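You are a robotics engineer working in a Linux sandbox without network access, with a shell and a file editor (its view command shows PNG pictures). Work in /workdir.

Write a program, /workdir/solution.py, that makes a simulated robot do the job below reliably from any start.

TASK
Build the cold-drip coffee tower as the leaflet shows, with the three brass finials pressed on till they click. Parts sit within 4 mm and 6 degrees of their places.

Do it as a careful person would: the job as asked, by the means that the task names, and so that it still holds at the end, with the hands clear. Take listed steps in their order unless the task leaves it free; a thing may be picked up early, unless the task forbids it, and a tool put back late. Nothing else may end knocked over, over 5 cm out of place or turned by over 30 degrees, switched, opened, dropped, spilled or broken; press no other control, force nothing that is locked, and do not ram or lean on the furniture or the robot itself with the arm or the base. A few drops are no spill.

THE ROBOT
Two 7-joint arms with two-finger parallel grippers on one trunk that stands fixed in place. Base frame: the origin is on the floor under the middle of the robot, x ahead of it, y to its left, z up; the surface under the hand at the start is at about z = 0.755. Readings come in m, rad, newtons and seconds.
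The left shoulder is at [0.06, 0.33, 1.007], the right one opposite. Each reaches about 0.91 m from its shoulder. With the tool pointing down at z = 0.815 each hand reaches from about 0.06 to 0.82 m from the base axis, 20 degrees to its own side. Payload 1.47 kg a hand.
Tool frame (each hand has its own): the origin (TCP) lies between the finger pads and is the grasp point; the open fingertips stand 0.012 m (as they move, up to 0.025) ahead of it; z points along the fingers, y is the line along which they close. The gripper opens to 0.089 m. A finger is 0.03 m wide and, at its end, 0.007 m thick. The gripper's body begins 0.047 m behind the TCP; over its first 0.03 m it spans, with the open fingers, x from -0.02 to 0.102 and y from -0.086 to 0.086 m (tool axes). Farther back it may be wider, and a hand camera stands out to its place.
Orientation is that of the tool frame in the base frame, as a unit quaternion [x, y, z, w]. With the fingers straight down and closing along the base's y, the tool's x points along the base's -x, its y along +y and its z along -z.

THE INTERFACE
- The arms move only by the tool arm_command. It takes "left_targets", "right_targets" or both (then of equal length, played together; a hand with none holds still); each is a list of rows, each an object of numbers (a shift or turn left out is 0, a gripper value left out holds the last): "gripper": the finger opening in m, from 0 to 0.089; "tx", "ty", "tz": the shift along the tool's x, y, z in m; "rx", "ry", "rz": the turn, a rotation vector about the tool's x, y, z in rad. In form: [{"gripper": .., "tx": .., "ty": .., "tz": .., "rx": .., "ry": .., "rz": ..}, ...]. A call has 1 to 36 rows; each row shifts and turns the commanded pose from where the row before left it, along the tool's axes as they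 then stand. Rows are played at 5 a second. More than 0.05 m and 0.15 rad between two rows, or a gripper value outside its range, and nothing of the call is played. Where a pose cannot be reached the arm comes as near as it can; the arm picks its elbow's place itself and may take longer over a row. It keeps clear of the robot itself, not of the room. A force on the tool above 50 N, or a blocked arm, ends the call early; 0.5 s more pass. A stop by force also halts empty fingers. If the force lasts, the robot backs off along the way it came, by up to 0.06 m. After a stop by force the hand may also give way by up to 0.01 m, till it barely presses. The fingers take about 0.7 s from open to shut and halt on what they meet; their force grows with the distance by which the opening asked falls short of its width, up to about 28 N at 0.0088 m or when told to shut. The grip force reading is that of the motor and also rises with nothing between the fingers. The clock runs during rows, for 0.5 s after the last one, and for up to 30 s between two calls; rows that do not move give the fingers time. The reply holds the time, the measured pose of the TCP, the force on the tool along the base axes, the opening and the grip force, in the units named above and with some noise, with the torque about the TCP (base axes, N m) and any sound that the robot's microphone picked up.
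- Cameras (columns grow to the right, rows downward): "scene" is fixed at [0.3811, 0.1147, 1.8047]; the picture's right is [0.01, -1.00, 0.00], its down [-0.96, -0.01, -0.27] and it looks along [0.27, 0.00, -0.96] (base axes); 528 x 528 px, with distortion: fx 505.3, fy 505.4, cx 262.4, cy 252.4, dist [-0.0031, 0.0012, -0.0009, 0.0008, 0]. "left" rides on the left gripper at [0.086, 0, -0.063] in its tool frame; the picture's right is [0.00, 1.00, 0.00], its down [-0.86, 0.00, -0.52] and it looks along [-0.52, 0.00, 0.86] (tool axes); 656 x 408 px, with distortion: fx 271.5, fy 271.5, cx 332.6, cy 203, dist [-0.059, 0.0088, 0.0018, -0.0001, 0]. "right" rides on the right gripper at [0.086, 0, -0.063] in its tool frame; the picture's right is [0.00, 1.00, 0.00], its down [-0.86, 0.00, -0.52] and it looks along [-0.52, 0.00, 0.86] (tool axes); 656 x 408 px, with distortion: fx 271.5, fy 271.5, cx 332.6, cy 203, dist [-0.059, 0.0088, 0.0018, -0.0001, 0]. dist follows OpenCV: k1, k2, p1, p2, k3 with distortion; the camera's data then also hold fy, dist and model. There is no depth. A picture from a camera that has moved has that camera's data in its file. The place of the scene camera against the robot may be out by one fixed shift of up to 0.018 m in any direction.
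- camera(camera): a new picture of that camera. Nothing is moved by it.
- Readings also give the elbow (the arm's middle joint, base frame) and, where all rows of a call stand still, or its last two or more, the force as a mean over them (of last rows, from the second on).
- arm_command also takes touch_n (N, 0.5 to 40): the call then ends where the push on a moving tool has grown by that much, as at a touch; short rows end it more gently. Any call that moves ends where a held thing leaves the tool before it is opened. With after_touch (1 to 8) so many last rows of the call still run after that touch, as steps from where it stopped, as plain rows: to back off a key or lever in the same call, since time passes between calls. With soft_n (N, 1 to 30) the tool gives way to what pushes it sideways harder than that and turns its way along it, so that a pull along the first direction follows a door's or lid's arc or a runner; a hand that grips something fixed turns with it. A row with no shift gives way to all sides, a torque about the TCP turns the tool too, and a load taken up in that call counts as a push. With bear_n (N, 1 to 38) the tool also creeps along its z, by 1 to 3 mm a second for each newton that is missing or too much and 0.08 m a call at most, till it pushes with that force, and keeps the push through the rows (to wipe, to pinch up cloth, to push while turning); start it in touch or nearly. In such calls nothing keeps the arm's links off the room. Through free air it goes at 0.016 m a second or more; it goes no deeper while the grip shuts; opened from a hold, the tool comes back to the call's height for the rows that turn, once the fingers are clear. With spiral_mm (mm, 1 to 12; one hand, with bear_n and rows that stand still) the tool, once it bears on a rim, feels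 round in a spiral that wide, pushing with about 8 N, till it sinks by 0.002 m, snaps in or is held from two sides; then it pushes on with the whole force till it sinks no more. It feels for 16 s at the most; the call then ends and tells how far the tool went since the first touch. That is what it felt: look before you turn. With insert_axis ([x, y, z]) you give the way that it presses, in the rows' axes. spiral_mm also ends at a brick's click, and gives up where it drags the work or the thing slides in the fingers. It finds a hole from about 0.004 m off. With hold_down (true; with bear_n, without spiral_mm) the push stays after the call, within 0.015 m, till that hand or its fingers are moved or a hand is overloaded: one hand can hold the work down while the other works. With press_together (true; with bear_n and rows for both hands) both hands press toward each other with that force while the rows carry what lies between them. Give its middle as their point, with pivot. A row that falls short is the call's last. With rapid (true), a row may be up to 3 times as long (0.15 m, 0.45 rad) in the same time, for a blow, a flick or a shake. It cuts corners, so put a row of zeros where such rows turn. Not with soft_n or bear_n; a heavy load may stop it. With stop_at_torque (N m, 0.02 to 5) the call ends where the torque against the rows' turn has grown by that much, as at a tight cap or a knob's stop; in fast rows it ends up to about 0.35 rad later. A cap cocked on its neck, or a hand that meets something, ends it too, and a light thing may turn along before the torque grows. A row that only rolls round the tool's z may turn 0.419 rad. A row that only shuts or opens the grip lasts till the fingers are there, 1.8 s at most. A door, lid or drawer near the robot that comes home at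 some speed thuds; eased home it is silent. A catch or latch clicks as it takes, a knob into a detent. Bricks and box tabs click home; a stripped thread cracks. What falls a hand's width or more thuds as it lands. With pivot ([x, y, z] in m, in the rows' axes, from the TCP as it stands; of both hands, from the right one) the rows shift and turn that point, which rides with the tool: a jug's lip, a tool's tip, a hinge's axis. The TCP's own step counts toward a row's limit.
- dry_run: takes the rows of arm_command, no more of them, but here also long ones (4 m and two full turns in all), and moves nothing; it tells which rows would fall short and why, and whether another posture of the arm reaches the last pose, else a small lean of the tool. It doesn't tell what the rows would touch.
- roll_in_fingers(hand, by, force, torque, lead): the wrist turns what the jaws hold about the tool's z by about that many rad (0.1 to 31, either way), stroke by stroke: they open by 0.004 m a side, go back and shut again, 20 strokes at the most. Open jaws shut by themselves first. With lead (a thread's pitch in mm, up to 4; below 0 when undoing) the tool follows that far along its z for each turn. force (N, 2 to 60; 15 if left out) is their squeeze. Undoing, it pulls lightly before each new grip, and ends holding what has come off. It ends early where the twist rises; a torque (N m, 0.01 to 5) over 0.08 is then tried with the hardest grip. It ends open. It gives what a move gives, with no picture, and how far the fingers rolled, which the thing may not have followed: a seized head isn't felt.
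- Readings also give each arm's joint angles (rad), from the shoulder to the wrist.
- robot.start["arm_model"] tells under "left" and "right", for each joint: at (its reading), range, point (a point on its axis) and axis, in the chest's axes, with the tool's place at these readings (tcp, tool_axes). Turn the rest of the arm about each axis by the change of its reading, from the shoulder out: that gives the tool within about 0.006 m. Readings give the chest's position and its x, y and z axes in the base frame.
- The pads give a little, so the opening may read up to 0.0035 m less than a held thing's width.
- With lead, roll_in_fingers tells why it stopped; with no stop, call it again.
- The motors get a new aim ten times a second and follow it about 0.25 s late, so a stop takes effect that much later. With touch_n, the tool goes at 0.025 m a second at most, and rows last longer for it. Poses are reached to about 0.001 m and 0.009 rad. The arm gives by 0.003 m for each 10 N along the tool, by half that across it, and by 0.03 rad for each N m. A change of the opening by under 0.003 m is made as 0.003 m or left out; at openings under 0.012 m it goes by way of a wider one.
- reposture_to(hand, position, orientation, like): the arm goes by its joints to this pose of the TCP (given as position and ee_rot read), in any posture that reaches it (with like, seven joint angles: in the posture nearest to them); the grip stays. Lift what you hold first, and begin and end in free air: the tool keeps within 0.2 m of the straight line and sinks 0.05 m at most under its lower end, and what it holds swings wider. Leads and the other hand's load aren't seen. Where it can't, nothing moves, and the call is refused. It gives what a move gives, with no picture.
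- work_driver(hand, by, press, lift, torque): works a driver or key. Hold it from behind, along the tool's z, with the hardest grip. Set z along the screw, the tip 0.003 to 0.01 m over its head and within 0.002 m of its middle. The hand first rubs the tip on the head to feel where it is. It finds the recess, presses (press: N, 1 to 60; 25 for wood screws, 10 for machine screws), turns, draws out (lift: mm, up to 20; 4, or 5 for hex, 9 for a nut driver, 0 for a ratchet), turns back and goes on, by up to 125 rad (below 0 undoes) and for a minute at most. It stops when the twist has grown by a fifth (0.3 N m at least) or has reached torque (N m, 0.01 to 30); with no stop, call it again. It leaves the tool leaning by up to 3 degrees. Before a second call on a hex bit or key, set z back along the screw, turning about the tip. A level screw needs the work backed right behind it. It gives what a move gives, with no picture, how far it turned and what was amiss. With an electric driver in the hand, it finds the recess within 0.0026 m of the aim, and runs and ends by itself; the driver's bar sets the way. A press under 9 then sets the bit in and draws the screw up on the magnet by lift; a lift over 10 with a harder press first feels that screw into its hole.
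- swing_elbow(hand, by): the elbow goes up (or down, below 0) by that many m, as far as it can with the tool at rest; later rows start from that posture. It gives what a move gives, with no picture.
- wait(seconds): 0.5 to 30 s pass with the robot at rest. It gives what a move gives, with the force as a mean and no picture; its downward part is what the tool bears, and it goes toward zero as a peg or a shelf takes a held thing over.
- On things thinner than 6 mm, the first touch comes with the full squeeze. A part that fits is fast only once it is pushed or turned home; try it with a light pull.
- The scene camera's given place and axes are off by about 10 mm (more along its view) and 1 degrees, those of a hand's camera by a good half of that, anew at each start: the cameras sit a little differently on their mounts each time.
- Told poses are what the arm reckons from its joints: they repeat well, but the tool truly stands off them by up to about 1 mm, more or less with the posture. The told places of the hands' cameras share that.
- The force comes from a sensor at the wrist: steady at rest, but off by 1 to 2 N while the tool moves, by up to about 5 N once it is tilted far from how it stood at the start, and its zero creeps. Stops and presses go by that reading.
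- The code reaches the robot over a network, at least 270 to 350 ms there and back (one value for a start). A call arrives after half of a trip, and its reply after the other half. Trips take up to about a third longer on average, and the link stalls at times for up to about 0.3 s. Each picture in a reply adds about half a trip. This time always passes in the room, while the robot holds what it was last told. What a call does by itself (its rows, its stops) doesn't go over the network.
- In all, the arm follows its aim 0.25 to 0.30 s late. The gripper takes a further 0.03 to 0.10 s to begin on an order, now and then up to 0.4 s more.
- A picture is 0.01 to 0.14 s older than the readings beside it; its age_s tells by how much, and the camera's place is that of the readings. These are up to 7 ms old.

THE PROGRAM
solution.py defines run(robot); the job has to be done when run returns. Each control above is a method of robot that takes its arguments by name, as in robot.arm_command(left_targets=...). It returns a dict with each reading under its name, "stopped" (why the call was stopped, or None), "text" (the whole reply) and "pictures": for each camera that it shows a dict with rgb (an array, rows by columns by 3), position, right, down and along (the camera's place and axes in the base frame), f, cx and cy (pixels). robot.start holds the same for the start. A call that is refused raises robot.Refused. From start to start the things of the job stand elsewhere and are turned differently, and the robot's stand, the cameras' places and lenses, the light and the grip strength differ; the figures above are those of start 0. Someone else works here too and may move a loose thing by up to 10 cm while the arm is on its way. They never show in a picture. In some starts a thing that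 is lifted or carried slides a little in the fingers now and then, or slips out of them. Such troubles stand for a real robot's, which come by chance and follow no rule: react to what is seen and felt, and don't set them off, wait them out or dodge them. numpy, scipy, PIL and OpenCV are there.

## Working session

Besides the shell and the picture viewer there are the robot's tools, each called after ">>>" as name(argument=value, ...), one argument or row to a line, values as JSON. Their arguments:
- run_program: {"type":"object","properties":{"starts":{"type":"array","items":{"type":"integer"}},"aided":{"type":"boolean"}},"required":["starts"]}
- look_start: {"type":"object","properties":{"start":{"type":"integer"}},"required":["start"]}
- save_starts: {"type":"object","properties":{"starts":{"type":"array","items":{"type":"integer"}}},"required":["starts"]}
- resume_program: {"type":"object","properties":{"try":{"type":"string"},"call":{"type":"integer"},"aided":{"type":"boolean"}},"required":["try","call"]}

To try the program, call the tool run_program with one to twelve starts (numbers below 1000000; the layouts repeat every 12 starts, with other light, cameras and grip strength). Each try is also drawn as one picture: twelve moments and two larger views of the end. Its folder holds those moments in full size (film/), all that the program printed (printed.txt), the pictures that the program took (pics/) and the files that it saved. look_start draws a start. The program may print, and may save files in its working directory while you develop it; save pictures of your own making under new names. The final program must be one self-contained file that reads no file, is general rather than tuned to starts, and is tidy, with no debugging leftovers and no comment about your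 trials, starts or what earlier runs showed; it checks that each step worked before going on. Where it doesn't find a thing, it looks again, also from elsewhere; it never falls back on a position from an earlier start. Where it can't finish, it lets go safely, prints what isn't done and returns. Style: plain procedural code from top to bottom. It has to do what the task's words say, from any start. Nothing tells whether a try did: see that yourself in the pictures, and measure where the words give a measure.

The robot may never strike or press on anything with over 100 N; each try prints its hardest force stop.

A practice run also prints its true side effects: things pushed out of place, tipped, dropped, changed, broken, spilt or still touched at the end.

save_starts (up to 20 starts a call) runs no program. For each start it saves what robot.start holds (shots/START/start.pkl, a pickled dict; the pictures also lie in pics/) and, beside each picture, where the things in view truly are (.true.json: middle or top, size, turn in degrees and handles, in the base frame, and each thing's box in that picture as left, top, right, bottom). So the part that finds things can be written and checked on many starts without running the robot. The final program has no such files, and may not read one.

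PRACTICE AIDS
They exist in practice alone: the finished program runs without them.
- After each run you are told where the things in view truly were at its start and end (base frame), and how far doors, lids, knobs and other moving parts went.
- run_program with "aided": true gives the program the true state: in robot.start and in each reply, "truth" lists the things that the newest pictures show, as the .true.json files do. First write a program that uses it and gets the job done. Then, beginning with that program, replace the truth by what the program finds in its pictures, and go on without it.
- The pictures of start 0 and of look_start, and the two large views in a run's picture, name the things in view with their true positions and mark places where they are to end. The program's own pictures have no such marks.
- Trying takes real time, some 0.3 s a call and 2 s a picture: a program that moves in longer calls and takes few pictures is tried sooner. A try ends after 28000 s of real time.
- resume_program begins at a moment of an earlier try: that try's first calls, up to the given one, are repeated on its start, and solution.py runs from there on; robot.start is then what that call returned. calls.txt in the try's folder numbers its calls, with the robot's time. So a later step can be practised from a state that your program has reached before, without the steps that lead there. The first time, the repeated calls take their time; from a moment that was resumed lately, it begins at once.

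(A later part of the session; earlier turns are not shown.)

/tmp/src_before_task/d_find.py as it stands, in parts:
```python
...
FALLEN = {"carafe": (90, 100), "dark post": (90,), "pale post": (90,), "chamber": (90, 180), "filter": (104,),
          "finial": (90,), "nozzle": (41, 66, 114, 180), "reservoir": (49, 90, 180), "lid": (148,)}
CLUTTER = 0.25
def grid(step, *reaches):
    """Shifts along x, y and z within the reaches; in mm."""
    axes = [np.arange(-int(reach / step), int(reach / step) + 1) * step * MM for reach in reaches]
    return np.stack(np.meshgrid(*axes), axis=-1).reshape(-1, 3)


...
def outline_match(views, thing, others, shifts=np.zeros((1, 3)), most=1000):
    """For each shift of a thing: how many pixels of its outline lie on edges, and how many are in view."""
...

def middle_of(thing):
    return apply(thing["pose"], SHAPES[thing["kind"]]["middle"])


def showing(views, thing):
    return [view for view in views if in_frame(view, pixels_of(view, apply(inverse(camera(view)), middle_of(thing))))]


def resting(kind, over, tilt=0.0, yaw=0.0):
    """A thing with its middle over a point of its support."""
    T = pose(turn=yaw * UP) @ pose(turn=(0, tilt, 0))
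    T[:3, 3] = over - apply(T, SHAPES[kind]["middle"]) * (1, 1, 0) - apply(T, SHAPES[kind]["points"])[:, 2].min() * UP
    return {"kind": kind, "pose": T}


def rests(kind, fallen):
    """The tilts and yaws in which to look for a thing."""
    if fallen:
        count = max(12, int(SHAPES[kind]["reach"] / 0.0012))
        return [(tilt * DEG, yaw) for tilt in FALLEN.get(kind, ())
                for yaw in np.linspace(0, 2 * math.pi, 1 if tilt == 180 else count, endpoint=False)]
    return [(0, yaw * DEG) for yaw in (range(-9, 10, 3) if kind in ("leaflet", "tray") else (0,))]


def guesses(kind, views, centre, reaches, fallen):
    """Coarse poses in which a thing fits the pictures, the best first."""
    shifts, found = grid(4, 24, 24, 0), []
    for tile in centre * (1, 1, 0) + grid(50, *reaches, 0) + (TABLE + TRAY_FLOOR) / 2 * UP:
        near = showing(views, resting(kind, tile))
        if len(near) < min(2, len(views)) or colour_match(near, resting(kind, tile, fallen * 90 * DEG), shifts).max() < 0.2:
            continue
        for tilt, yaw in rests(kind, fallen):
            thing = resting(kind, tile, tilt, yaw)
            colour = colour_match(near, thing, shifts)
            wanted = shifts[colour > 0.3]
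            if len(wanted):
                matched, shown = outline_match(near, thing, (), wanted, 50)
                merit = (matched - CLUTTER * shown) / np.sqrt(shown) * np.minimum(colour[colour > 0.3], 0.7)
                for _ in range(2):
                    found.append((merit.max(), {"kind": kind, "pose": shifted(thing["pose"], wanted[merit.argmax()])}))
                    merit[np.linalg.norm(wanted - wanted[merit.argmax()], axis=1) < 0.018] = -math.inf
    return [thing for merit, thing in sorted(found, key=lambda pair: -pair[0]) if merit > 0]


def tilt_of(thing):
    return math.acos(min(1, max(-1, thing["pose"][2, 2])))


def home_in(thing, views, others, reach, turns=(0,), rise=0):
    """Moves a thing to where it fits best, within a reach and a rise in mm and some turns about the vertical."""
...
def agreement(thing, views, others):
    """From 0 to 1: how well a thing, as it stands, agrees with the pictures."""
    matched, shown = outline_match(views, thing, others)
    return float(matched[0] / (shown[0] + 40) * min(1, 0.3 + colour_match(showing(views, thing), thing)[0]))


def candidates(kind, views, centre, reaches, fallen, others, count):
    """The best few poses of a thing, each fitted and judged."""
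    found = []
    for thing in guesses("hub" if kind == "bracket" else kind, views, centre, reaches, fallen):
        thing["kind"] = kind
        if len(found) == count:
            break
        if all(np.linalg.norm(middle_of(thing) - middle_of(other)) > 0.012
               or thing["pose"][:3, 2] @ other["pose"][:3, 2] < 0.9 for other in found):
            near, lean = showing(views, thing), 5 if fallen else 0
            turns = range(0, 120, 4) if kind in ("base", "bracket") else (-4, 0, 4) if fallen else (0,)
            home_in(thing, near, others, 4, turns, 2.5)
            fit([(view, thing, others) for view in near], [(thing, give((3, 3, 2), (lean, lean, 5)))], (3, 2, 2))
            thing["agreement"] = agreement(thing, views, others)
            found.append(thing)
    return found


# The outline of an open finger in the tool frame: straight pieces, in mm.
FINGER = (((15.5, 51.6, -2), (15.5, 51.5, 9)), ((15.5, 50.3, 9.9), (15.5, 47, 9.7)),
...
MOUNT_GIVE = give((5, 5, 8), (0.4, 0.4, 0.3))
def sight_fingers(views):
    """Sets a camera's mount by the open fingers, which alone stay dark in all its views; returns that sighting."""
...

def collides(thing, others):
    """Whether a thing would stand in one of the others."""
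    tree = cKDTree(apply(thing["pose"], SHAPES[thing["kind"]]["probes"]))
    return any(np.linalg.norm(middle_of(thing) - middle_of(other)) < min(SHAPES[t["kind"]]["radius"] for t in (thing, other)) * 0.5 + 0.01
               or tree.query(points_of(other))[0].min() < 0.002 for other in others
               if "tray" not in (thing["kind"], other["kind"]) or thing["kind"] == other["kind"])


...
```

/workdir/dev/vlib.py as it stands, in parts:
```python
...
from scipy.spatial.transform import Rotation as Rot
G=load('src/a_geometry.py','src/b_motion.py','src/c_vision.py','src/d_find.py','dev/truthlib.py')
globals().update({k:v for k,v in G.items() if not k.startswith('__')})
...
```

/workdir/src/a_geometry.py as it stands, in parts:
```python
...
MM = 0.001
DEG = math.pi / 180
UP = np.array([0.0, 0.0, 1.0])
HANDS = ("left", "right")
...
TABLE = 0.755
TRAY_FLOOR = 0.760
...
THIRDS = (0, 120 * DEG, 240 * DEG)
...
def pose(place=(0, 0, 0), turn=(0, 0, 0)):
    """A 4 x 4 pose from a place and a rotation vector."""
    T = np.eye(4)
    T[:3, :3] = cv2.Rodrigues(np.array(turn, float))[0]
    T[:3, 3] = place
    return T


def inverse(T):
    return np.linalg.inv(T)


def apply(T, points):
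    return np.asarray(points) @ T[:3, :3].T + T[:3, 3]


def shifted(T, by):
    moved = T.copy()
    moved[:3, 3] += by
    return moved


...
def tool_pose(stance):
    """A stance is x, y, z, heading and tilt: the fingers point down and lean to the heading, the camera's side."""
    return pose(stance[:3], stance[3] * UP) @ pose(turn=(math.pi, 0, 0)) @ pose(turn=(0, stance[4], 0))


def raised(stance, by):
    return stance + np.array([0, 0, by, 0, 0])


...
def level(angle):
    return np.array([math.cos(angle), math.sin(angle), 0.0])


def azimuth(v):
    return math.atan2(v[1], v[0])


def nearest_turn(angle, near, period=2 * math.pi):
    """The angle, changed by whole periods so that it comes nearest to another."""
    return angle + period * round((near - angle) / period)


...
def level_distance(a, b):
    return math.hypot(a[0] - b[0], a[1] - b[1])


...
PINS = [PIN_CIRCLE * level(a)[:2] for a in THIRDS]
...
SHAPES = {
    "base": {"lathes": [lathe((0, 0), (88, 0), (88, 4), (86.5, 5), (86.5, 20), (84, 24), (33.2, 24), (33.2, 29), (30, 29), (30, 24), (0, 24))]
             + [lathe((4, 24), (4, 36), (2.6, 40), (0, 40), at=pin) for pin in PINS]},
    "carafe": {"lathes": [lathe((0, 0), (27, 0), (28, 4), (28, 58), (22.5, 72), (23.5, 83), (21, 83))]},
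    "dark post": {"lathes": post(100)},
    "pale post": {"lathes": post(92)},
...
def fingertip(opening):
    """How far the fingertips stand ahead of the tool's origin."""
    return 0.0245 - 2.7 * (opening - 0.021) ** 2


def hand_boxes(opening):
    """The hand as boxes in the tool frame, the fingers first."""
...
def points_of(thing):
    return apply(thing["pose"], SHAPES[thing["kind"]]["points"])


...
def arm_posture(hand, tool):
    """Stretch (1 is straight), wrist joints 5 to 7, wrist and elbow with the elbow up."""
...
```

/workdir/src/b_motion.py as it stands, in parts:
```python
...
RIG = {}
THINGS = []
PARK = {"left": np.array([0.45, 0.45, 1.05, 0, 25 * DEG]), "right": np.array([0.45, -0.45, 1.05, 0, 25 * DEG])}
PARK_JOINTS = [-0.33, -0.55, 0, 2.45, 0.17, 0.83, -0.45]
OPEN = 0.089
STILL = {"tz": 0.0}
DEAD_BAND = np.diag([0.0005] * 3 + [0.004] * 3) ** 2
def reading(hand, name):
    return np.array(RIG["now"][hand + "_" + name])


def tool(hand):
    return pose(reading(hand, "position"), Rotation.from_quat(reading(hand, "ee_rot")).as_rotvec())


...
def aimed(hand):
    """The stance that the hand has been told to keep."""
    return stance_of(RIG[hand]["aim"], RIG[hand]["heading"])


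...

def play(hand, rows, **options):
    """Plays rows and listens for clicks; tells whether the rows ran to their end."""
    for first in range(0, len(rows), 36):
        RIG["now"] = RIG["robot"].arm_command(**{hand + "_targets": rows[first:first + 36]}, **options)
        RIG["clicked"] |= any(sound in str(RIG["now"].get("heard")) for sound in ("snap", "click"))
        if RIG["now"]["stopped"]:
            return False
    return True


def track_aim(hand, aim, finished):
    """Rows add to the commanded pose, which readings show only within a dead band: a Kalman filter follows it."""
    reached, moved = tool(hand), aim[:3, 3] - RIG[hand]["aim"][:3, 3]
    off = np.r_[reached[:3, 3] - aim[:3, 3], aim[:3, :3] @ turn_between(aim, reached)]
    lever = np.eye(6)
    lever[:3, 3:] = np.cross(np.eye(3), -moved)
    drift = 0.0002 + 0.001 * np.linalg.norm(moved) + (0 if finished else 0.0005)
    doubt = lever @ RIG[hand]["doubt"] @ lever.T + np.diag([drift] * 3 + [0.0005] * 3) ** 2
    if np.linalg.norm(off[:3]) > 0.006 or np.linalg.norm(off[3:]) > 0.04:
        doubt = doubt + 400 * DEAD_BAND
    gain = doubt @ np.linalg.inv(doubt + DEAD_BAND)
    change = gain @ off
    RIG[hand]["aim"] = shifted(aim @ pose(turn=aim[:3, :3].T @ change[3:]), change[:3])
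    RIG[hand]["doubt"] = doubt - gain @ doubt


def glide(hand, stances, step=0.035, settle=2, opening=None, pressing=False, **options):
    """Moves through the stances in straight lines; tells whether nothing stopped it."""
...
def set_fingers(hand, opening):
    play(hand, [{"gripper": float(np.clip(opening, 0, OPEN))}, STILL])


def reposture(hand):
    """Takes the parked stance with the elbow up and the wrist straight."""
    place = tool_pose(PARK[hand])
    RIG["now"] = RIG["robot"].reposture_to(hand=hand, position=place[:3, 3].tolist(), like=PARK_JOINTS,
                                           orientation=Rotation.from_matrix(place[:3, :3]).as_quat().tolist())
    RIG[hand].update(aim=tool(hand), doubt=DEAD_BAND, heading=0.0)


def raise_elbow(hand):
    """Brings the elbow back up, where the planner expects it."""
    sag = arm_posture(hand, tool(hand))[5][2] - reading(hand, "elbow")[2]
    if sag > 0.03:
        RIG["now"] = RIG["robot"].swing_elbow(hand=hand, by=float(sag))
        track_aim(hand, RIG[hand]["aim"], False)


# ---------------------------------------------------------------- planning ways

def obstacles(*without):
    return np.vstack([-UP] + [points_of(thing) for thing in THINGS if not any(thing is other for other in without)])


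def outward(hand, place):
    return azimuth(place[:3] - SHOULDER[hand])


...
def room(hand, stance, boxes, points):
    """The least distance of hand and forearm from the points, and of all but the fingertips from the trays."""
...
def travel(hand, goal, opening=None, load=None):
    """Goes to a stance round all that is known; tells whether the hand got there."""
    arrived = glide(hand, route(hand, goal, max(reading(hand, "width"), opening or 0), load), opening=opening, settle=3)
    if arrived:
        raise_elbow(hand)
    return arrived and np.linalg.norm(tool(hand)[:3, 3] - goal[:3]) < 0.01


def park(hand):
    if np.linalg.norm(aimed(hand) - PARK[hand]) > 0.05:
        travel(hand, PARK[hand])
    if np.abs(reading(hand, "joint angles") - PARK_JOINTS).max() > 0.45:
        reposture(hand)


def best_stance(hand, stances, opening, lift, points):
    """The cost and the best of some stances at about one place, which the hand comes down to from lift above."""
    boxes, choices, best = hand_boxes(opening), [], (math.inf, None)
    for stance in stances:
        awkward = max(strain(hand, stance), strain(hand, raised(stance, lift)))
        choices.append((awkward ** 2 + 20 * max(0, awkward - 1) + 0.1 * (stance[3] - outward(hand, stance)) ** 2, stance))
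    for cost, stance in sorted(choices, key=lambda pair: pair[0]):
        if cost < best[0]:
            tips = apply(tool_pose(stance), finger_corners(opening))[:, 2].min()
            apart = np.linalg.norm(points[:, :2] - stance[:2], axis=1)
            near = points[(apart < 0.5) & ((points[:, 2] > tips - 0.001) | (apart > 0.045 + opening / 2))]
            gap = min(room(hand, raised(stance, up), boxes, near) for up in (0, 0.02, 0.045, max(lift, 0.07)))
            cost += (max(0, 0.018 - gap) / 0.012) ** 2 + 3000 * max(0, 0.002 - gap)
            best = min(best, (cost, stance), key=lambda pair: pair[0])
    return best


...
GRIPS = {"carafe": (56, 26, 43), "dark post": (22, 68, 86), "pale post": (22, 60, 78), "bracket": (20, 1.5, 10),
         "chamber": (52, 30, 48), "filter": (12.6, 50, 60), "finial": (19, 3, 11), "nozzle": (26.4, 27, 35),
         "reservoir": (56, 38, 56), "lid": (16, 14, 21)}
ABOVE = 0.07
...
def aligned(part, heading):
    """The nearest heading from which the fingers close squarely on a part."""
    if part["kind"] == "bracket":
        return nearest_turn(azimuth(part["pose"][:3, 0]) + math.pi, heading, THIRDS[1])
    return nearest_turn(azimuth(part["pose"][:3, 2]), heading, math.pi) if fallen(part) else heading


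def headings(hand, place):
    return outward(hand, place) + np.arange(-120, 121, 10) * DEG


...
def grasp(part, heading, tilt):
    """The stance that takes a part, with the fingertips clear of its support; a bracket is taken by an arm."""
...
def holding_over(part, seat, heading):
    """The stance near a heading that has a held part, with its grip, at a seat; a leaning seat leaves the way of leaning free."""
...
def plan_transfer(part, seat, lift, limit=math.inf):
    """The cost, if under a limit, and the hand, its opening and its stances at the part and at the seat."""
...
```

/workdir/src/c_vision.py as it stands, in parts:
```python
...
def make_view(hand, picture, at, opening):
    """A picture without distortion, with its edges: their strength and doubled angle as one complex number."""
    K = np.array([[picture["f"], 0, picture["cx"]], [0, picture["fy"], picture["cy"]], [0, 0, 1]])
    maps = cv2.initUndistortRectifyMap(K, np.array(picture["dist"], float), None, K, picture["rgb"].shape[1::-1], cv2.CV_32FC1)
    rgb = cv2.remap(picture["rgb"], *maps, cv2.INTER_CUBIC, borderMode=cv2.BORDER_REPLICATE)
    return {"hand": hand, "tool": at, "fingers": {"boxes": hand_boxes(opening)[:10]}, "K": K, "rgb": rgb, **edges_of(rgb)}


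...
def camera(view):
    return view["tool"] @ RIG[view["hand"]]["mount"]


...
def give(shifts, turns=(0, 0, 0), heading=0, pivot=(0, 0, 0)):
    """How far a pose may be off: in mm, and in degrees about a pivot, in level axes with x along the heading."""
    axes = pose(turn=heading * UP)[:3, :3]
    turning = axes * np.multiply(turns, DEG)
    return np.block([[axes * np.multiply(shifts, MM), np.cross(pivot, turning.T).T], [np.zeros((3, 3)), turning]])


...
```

```bash
cd /workdir; python - <<'E'
s=open('src/b_motion.py').read()
a=s.index('def play('); b=s.index('def track_aim')
s=s[:a]+'''def order(control, **arguments):
    """Calls a control of the robot and listens for clicks; tells whether it ran to its end."""
    try:
        RIG["now"] = getattr(RIG["robot"], control)(**arguments)
    except RIG["robot"].Refused:
        return False
    RIG["clicked"] |= any(sound in str(RIG["now"].get("heard")) for sound in ("snap", "click"))
    return not RIG["now"].get("stopped")


def play(hand, rows, **options):
    return all(order("arm_command", **{hand + "_targets": rows[first:first + 36]}, **options) for first in range(0, len(rows), 36))


'''+s[b:]
a=s.index('def reposture('); b=s.index('# ---------------------------------------------------------------- planning ways')
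s=s[:a]+'''def reposture(hand):
    """Takes the parked stance with the elbow up and the wrist straight."""
    place = tool_pose(PARK[hand])
    order("reposture_to", hand=hand, position=place[:3, 3].tolist(), like=PARK_JOINTS,
          orientation=Rotation.from_matrix(place[:3, :3]).as_quat().tolist())
    RIG[hand].update(aim=tool(hand), doubt=DEAD_BAND, heading=0.0)


def raise_elbow(hand):
    """Brings the elbow back up, where the planner expects it."""
    sag = arm_posture(hand, tool(hand))[5][2] - reading(hand, "elbow")[2]
    if sag > 0.03:
        order("swing_elbow", hand=hand, by=float(sag))
        play(hand, [STILL] * 2)
        track_aim(hand, RIG[hand]["aim"], False)


'''+s[b:]
s=s.replace('''def best_stance(hand''','''def make_way_for(hand):
    park(HANDS[hand == "left"])


def best_stance(hand''')
open('src/b_motion.py','w').write(s)

s=open('src/d_find.py').read()
s=s.replace('''def middle_of(thing):
    return apply(thing["pose"], SHAPES[thing["kind"]]["middle"])


''','')
s=s.replace('''def tilt_of(thing):
    return math.acos(min(1, max(-1, thing["pose"][2, 2])))


''','')
s=s.replace('"nozzle": (41, 66, 114, 180), "reservoir": (49, 90, 180), "lid": (148,)}','"nozzle": (41, 66, 114, 180), "reservoir": (90, 180), "lid": (148,)}')
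s=s.replace('''def resting(kind, over''','''def of_kind(kind):
    return [thing for thing in THINGS if thing["kind"] == kind]


def support(place):
    """The height of what lies under a place: the tower's base, a tray or the table."""
    if any(level_distance(place, base["pose"][:3, 3]) < 0.086 for base in of_kind("base")):
        return TABLE + 0.024
    on_tray = any((np.abs(apply(inverse(tray["pose"]), place)[:2]) < (0.125, 0.15)).all() for tray in of_kind("tray"))
    return TRAY_FLOOR if on_tray else TABLE


def resting(kind, over''')
s=s.replace('''def rests(kind, fallen):
    """The tilts and yaws in which to look for a thing."""
    if fallen:''','''def rests(kind, lying):
    """The tilts and yaws in which to look for a thing."""
    if lying:''')
s=s.replace('def guesses(kind, views, centre, reaches, fallen):','def guesses(kind, views, centre, reaches, lying):')
s=s.replace('''    for tile in centre * (1, 1, 0) + grid(50, *reaches, 0) + (TABLE + TRAY_FLOOR) / 2 * UP:
''','''    for tile in centre + grid(50, *reaches, 0):
        tile[2] = max(support(tile), TRAY_FLOOR) - 0.002
''')
s=s.replace('resting(kind, tile, fallen * 90 * DEG)','resting(kind, tile, lying * 90 * DEG)').replace('in rests(kind, fallen)','in rests(kind, lying)')
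a=s.index('def candidates('); b=s.index('# The outline of an open finger')
s=s[:a]+'''def candidates(kind, views, centre, reaches, lying, count):
    """The best few poses of a thing, each fitted and judged."""
    found = []
    for thing in guesses("hub" if kind == "bracket" else kind, views, centre, reaches, lying):
        thing["kind"] = kind
        if len(found) == count:
            break
        if not any(np.linalg.norm(middle_of(thing) - middle_of(other)) < 0.012 and thing["pose"][:3, 2] @ other["pose"][:3, 2] > 0.9
                   for other in found + of_kind(kind)):
            near, lean = showing(views, thing), 5 * lying
            floor = TABLE if kind in ("base", "tray", "leaflet") else support(middle_of(thing))
            thing["pose"] = shifted(thing["pose"], (floor - points_of(thing)[:, 2].min()) * UP)
            turns = range(0, 120, 4) if kind in ("base", "bracket") else (-4, 0, 4) if lying else (0,)
            home_in(thing, near, THINGS, 5, turns, 3 * lying)
            fit([(view, thing, THINGS) for view in near], [([thing], give((3, 3, 2 * lying), (lean, lean, 5)))], (3, 2, 2))
            thing["agreement"] = agreement(thing, views, THINGS)
            found.append(thing)
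    return found


def collides(thing, other):
    """Whether two things would stand in one another."""
    if other["kind"] in ("tray", "peg", "collar"):
        return thing["kind"] == "tray" and level_distance(middle_of(thing), middle_of(other)) < 0.2
    near = 0.01 + min(SHAPES[one["kind"]]["radius"] for one in (thing, other)) / 2
    probes = cKDTree(apply(thing["pose"], SHAPES[thing["kind"]]["probes"]))
    return np.linalg.norm(middle_of(thing) - middle_of(other)) < near or probes.query(points_of(other))[0].min() < 0.002


def recognise(views, wanted, centre, reaches, doubted=()):
    """Adds to THINGS those of the wanted kinds that the views show; doubted kinds are tried lying as well in any case."""
    found, missing = [], list(wanted)
    for kind in dict.fromkeys(wanted):
        count = wanted.count(kind)
        upright = candidates(kind, views, centre, reaches, False, count + 3)
        found += upright
        if kind in FALLEN and (kind in doubted or sum(thing["agreement"] > 0.45 for thing in upright) < count):
            found += candidates(kind, views, centre, reaches, True, count + 4)
    for thing in sorted(found, key=lambda thing: -thing["agreement"]):
        if thing["kind"] in missing and thing["agreement"] > 0.38 and not any(collides(thing, other) for other in THINGS):
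            missing.remove(thing["kind"])
            THINGS.append(thing)


'''+s[b:s.index('def collides(')].rstrip()+'\n'
open('src/d_find.py','w').write(s)
E
cat > src/e_task.py <<'E'


# ---------------------------------------------------------------- taking stock

# The leaflet's steps: the part, its places on the base, the height of its foot and how deep it goes on or in; in mm.
CENTRE = [(0, 0)]
STEPS = [("carafe", CENTRE, 24, 5), ("dark post", PINS, 24, 16), ("bracket", CENTRE, 124, 24), ("chamber", CENTRE, 122, 12),
         ("filter", CENTRE, 138, 52), ("pale post", PINS, 134, 14), ("bracket", CENTRE, 226, 24), ("finial", PINS, 236, 14),
         ("nozzle", CENTRE, 214, 22), ("reservoir", CENTRE, 241, 14), ("lid", CENTRE, 320, 6)]
PARTS = [kind for kind, places, _, _ in STEPS for _ in places]
SETTING = ["tray", "tray", "base", "leaflet"]
HOLDERS = {"dark post": "peg", "pale post": "peg", "reservoir": "collar"}
TOWER = []
# The middle and the half sides (mm) of the table's part within reach, and the left hand's stances for viewing it.
WORKTOP = (np.array([0.6, 0.0, TABLE]), (250, 650))
LOOKOUTS = np.array([(0.45, 0.45, 1.05, 0, 25), (0.62, 0.45, 1.03, 20, 25), (0.6, 0.2, 1.0, -70, 15),
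                     (0.58, 0.06, 0.95, -25, 20), (0.54, 0.18, 1.06, -55, 50)]) * (1, 1, 1, DEG, DEG)


def among(thing, things):
    return any(thing is other for other in things)


def forget(thing):
    THINGS[:] = [other for other in THINGS if other is not thing]


def loose(kind):
    return [thing for thing in of_kind(kind) if not among(thing, TOWER)]


def lacking(kinds):
    return [kind for k, kind in enumerate(kinds) if kinds[:k].count(kind) >= len(of_kind(kind))]


def look(hand):
    return make_view(hand, RIG["robot"].camera(camera=hand)["pictures"][hand], tool(hand), float(reading(hand, "width")))


def tour(back=0.0):
    """Views of the whole worktop from those lookouts, drawn back by some way, that are free."""
    views = []
    for hand, side in zip(HANDS, (1, -1)):
        make_way_for(hand)
        for stance in LOOKOUTS * (1, side, 1, side, 1) + (-back, 0, back, 0, 0):
            if room(hand, stance, hand_boxes(OPEN), obstacles()) > 0.03 and travel(hand, stance):
                views.append(look(hand))
        park(hand)
    return views


def views_round(place):
    """Views of a place from three sides."""
    hand, views = HANDS[int(place[1] < 0)], []
    make_way_for(hand)
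    for third in THIRDS:
        over = place + 0.08 * level(outward(hand, place) + math.pi + third)
        for height in max(0.1, 0.93 - place[2]) + np.arange(4) * 0.06:
            stances = [np.array([*(over + height * UP - level(heading) * (0.05 + height * math.tan(tilt - 25 * DEG))), heading, tilt])
                       for tilt in np.array([10, 25, 40]) * DEG for heading in headings(hand, place)[::2]]
            cost, stance = best_stance(hand, stances, reading(hand, "width") + 0.02, 0, obstacles())
            if cost < 1.2:
                views += [look(hand)] if travel(hand, stance) else []
                break
    return views


def survey():
    """Finds all things, and with them the cameras' mounts; tells whether all parts are there."""
    views = tour()
    fingers = [sight_fingers([view for view in views if view["hand"] == hand]) for hand in HANDS]
    for again in (False, True):
        views += tour(0.05) if again else []
        recognise(views, lacking(SETTING), *WORKTOP)
        recognise(views, lacking(PARTS + ["holder"]), *WORKTOP, ["nozzle"])
        sharp = [thing for thing in THINGS if thing["kind"] not in ("tray", "leaflet")]
        fit(fingers * 3 + [(view, thing, THINGS) for thing in sharp for view in views],
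            [([thing], give((3, 3, 0.2 + fallen(thing)), (0, 0, 3))) for thing in sharp], (3, 3, 2, 2, 2), MOUNT_GIVE)
        if not lacking(SETTING + PARTS):
            break
    TOWER[:] = of_kind("base")
    THINGS.extend([{"kind": HOLDERS[thing["kind"]], "pose": thing["pose"]} for thing in THINGS
                   if thing["kind"] in HOLDERS and not fallen(thing)])
    return not lacking(["base"] + PARTS)


def seek(place):
    """Looks for the parts that are lacking, first round a place and then everywhere."""
    views = views_round(place)
    for part in [part for kind in set(PARTS) for part in loose(kind)]:
        if outline_match(views, part, THINGS)[1][0] > 150 and agreement(part, views, THINGS) < 0.2:
            forget(part)
    recognise(views, lacking(PARTS), place, (150, 150), PARTS)
    for back in (0.0, 0.05):
        if lacking(PARTS):
            views += tour(back)
            recognise(views, lacking(PARTS), *WORKTOP, PARTS)


def seek_tower():
    """Finds the base anew; all that stands on it has moved with it."""
    base, views = TOWER[0], views_round(TOWER[0]["pose"][:3, 3])
    found = candidates("base", views, base["pose"][:3, 3], (150, 150), False, 4)
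    best = max(found, key=lambda thing: thing["agreement"], default=None)
    if best and best["agreement"] > max(0.3, agreement(base, views, THINGS)):
        yaw = nearest_turn(azimuth(best["pose"][:3, 0]), azimuth(base["pose"][:3, 0]), THIRDS[1])
        move = pose(best["pose"][:3, 3], yaw * UP) @ inverse(base["pose"])
        for thing in TOWER:
            thing["pose"] = move @ thing["pose"]


# ---------------------------------------------------------------- measuring at close range

def relocate(part, view, reach, least):
    """Corrects the pose of a resting part within a reach in mm; tells whether the view shows it well enough."""
    home_in(part, [view], THINGS, reach, (-3, 0, 3) if fallen(part) or part["kind"] == "bracket" else (0,))
    fit([(view, part, THINGS)], [([part], give((3, 3, 0.1), (0, 0, 3)))], (3, 3, 2, 2))
    return agreement(part, [view], THINGS) > least


def measure_grip(hand, part, view):
    """Finds where a held part is; it may have slid down between the fingers."""
    heading, part["pose"] = aimed(hand)[3], tool(hand) @ part["grip"]
    slides = apply(pose(-0.012 * UP, heading * UP), grid(0.5, 4, 0, 15))
    matched, shown = outline_match([view], part, THINGS, slides)
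    merit = (matched - CLUTTER * shown) / shown.max() - 2 * np.linalg.norm(slides * (3, 3, 1), axis=1)
    part["pose"] = shifted(part["pose"], slides[merit.argmax()])
    play_in_grip = give((0.8, 0.3, 3), (0.2, 1.5, 0.2), heading, (tool(hand) - part["pose"])[:3, 3])
    fit([(view, part, THINGS)], [([part], play_in_grip)], (5, 4, 3, 3, 2, 2))
    part["grip"] = inverse(tool(hand)) @ part["pose"]


def measure_tower(view, seat):
    """Corrects the pose of the tower and a seat on it; tells whether the view shows the tower there."""
    near = [thing for thing in TOWER if points_of(thing)[:, 2].max() > seat["pose"][2, 3] - 0.11]
    fit([(view, thing, THINGS) for thing in near], [(TOWER + [seat], give((0.7, 0.7, 0.05), (0, 0, 0.4)))], (5, 4, 3, 2, 2))
    matched, shown = np.sum([outline_match([view], thing, THINGS) for thing in TOWER], axis=0)[:, 0]
    return matched > 0.22 * shown


def sits(hand, part, seat, depth):
    """Looks whether a part sits straight in its seat; a crooked one stays loose, one that is not there is forgotten."""
    views = [look(hand)]
    for again in (False, True):
        views += views_round(seat["pose"][:3, 3]) if again else []
        part["pose"] = seat["pose"]
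        home_in(part, views, THINGS, 5)
        fit([(view, part, THINGS) for view in views], [([part], give((2, 2, 1.5), (1, 1, 1)))], (5, 4, 3, 2, 2))
        seen, off = agreement(part, views, THINGS) > 0.25, part["pose"][:3, 3] - seat["pose"][:3, 3]
        if seen and math.hypot(*off[:2]) < 0.0035 and off[2] < max(0.004, depth / 2) and tilt_of(part["pose"]) < 4.5 * DEG:
            part["pose"] = seat["pose"]
            return True
    if not seen:
        forget(part)
    return False


# ---------------------------------------------------------------- handling parts

HOVER = 0.028
# How far a part may lean, in degrees, when it is set down to come to rest in a handier pose.
SET_DOWN = {"carafe": 10, "dark post": 0, "pale post": 0, "chamber": 5, "filter": 15, "finial": 15, "nozzle": 66}
NUDGES = np.array([(0, 0), (0, 0), (1.5, 0), (-1.5, 0), (0, 1.5), (0, -1.5)]) * MM


def holds(hand, part):
    return abs(reading(hand, "width") - GRIPS[part["kind"]][0] * MM) < 0.0045 and reading(hand, "finger_force") > 5


def let_go(hand, part):
    """Opens the fingers a little and lifts them over the part."""
    width, floor, _ = np.array(GRIPS[part["kind"]]) * MM
    set_fingers(hand, max(width + 0.009, reading(hand, "width")))
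    glide(hand, [raised(aimed(hand), SHAPES[part["kind"]]["height"] - floor + 0.02)], step=0.015, settle=3)


def pick_up(part, plan, least):
    """Takes a part, looking at it from above and again between the fingers; tells whether it is held."""
    hand, (_, _, _, heading, tilt) = plan["hand"], plan["pick"]
    if not (travel(hand, raised(plan["pick"], ABOVE), plan["opening"]) and relocate(part, look(hand), 7, least)):
        return False
    pick = grasp(part, aligned(part, heading), tilt)
    glide(hand, [raised(pick, ABOVE - 0.01), pick], step=0.005, settle=3, touch_n=6)
    if tool(hand)[2, 3] > pick[2] + 0.004 or not relocate(part, look(hand), 3, least):
        return False
    pick = grasp(part, aligned(part, heading), tilt)
    if level_distance(pick, aimed(hand)) > 0.0008:
        glide(hand, [np.r_[pick[:2], aimed(hand)[2], pick[3:]]])
    set_fingers(hand, GRIPS[part["kind"]][0] * MM - 0.01)
    part["grip"] = pose(apply(inverse(tool(hand)), pick[:3]) * (1, 0, 1)) @ inverse(tool_pose(pick)) @ part["pose"]
    return holds(hand, part) and glide(hand, [raised(aimed(hand), 0.025)], step=0.009) and holds(hand, part)


def lower(hand, part, seat, heading, depth):
    """Carries a held part over a seat and lowers it till it bears on it; tells whether it got down that far."""
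    for nudge in NUDGES:
        arrived = travel(hand, raised(holding_over(part, seat["pose"], heading), depth + HOVER), load=part)
        if not holds(hand, part):
            return False
        if not arrived:
            continue
        view = look(hand)
        measure_grip(hand, part, view)
        if seat.get("on tower") and not measure_tower(view, seat):
            return False
        place = holding_over(part, shifted(seat["pose"], [*nudge, 0]), heading)
        touched = not glide(hand, [raised(place, depth + 0.012), raised(place, -0.01)], step=0.003, settle=0, touch_n=4)
        if not holds(hand, part):
            return False
        if touched and tool(hand)[2, 3] - place[2] < min(0.6 * depth, 0.007):
            return True
        glide(hand, [np.r_[aimed(hand)[:2], place[2] + depth + 0.012, aimed(hand)[3:]]], step=0.008)
    return False


def free_spots(part):
    """A few roomy places on the trays, as poses in which to set the part down."""
    places = np.array([apply(tray["pose"], shift) for tray in of_kind("tray") for shift in grid(20, 80, 100, 0)]).reshape(-1, 3)
    merit = np.minimum(cKDTree(obstacles(part)[:, :2]).query(places[:, :2])[0], 0.07)
    merit -= 0.05 * np.linalg.norm(places - middle_of(part), axis=1)
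    spots = []
    for place in places[np.argsort(-merit)]:
        if len(spots) < 5 and all(level_distance(place, middle_of(spot)) > 0.05 for spot in spots):
            spots.append(resting(part["kind"], np.r_[place[:2], TRAY_FLOOR], SET_DOWN[part["kind"]] * DEG))
    return spots


def choose(kind, seat, depth):
    """The handiest part of a kind, where to bring it and how: to the seat or, if it lies awkwardly, to a free spot."""
    best, parts = (60, None), sorted(loose(kind), key=lambda part: level_distance(middle_of(part), seat["pose"][:3, 3]))
    for part in parts:
        cost, plan = plan_transfer(part, seat["pose"], depth + HOVER, best[0] - 0.1)
        best = (cost, (part, seat, plan)) if plan else best
    for part in parts:
        for spot in free_spots(part) if fallen(part) and kind in SET_DOWN and best[0] > 4 else ():
            cost, plan = plan_transfer(part, spot["pose"], HOVER, best[0] - 2)
            best = (cost + 2, (part, spot, plan)) if plan else best
    return best[1]


def install(kind, offset, depth):
    """Brings a part of a kind to its seat, given from the tower's base; returns the part once it sits there."""
    for attempt in range(8):
        seat = {"pose": TOWER[0]["pose"] @ pose(offset), "on tower": True}
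        choice = choose(kind, seat, depth)
        if not choice:
            return None
        part, goal, plan = choice
        hand, last_seen = plan["hand"], middle_of(part)
        make_way_for(hand)
        if pick_up(part, plan, max(0.12, 0.33 - 0.08 * attempt)):
            home = {"pose": part["pose"]}
            if not lower(hand, part, goal, plan["place"][3], depth if goal is seat else 0.012) and holds(hand, part):
                lower(hand, part, home, plan["pick"][3], 0.014)
                let_go(hand, part)
                part["pose"] = home["pose"]
                seek_tower()
                continue
            last_seen = tool(hand)[:3, 3]
        let_go(hand, part)
        if level_distance(last_seen, seat["pose"][:3, 3]) < 0.02 and sits(hand, part, seat, depth):
            TOWER.append(part)
            return part
        if level_distance(last_seen, seat["pose"][:3, 3]) >= 0.02:
            forget(part)
        if not among(part, THINGS):
            glide(hand, [raised(aimed(hand), max(0, 0.92 - aimed(hand)[2]))])
            seek(np.r_[last_seen[:2], TABLE])
    return None


def plan_press(finial):
    """The hand and the stance that put the lowest edge of the shut fingertips on a finial's top."""
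    top, points, plans = apply(finial["pose"], SHAPES["finial"]["height"] * UP), obstacles(finial), []
    for hand in HANDS:
        for tilt in np.arange(0, 49, 6) * DEG:
            stances = [np.array([*apply(tool_pose([*top, heading, tilt]), (0.0155 - 0.0015 / (0.3 + tilt), 0, -fingertip(0))), heading, tilt])
                       for heading in headings(hand, top)]
            cost, stance = best_stance(hand, stances, 0, HOVER, points)
            plans.append((cost + 3 * tilt ** 2 + np.linalg.norm(aimed(hand)[:3] - top), hand, stance))
    return min(plans, key=lambda plan: plan[0])[1:]


def press_home(finial):
    """Presses on a finial, harder step by step, till it clicks; tells whether it did."""
    for most in (40, 45):
        if RIG["clicked"]:
            break
        hand, stance = plan_press(finial)
        make_way_for(hand)
        if not travel(hand, raised(stance, HOVER), 0.0):
            continue
        unloaded = reading(hand, "contact_force")
        measure_tower(look(hand), {"pose": finial["pose"]})
        stance[:2] += (finial["pose"][:3, 3] - apply(tool_pose(stance), (0.0015 / (0.3 + stance[4]) - 0.0155, 0, fingertip(0))))[:2]
        if not glide(hand, [raised(stance, 0.015), raised(stance, -0.006)], step=0.003, settle=0, touch_n=3):
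            touching, push = aimed(hand), np.zeros(3)
            while not RIG["clicked"] and push[2] < most and aimed(hand)[2] > touching[2] - 0.06 and tool(hand)[2, 3] > stance[2] - 0.008:
                step = np.r_[np.clip(push[:2] * 0.0001, -0.001, 0.001), -0.003, 0, 0]
                if not glide(hand, [aimed(hand) + step], step=0.002, pressing=True):
                    break
                push = reading(hand, "contact_force") - unloaded
            glide(hand, [touching], step=0.008, pressing=True)
        glide(hand, [raised(stance, HOVER)], step=0.01)
    return RIG["clicked"]


# ---------------------------------------------------------------- the job

def build():
    """Goes through the leaflet's steps; returns what is left undone."""
    if not survey():
        return "no step, as these were not found: " + ", ".join(lacking(["base"] + PARTS))
    for number, (kind, places, height, depth) in enumerate(STEPS):
        offsets = [np.array([*place, height]) * MM for place in places]
        for offset in sorted(offsets, key=lambda offset: -apply(TOWER[0]["pose"], offset)[0]):
            RIG["clicked"] = False
            part = install(kind, offset, depth * MM)
            later = "".join(", " + step[0] for step in STEPS[number + 1:])
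            if part is None:
                return "placing the " + kind + later
            if kind == "finial" and not press_home(part):
                return "pressing a finial till it clicks" + later
    return None


def run(robot):
    RIG.update(robot=robot, now=robot.start, clicked=False)
    THINGS.clear()
    for hand in HANDS:
        picture = robot.start["pictures"][hand]
        eye = pose(picture["position"], Rotation.from_matrix(np.transpose([picture[axis] for axis in ("right", "down", "along")])).as_rotvec())
        RIG[hand] = {"mount": inverse(tool(hand)) @ eye}
        reposture(hand)
        set_fingers(hand, OPEN)
    undone = build()
    for hand in HANDS:
        park(hand)
    print("Not done: " + undone + "." if undone else "The tower is built and its three finials have clicked.")
E
```

```text
(no output)
```

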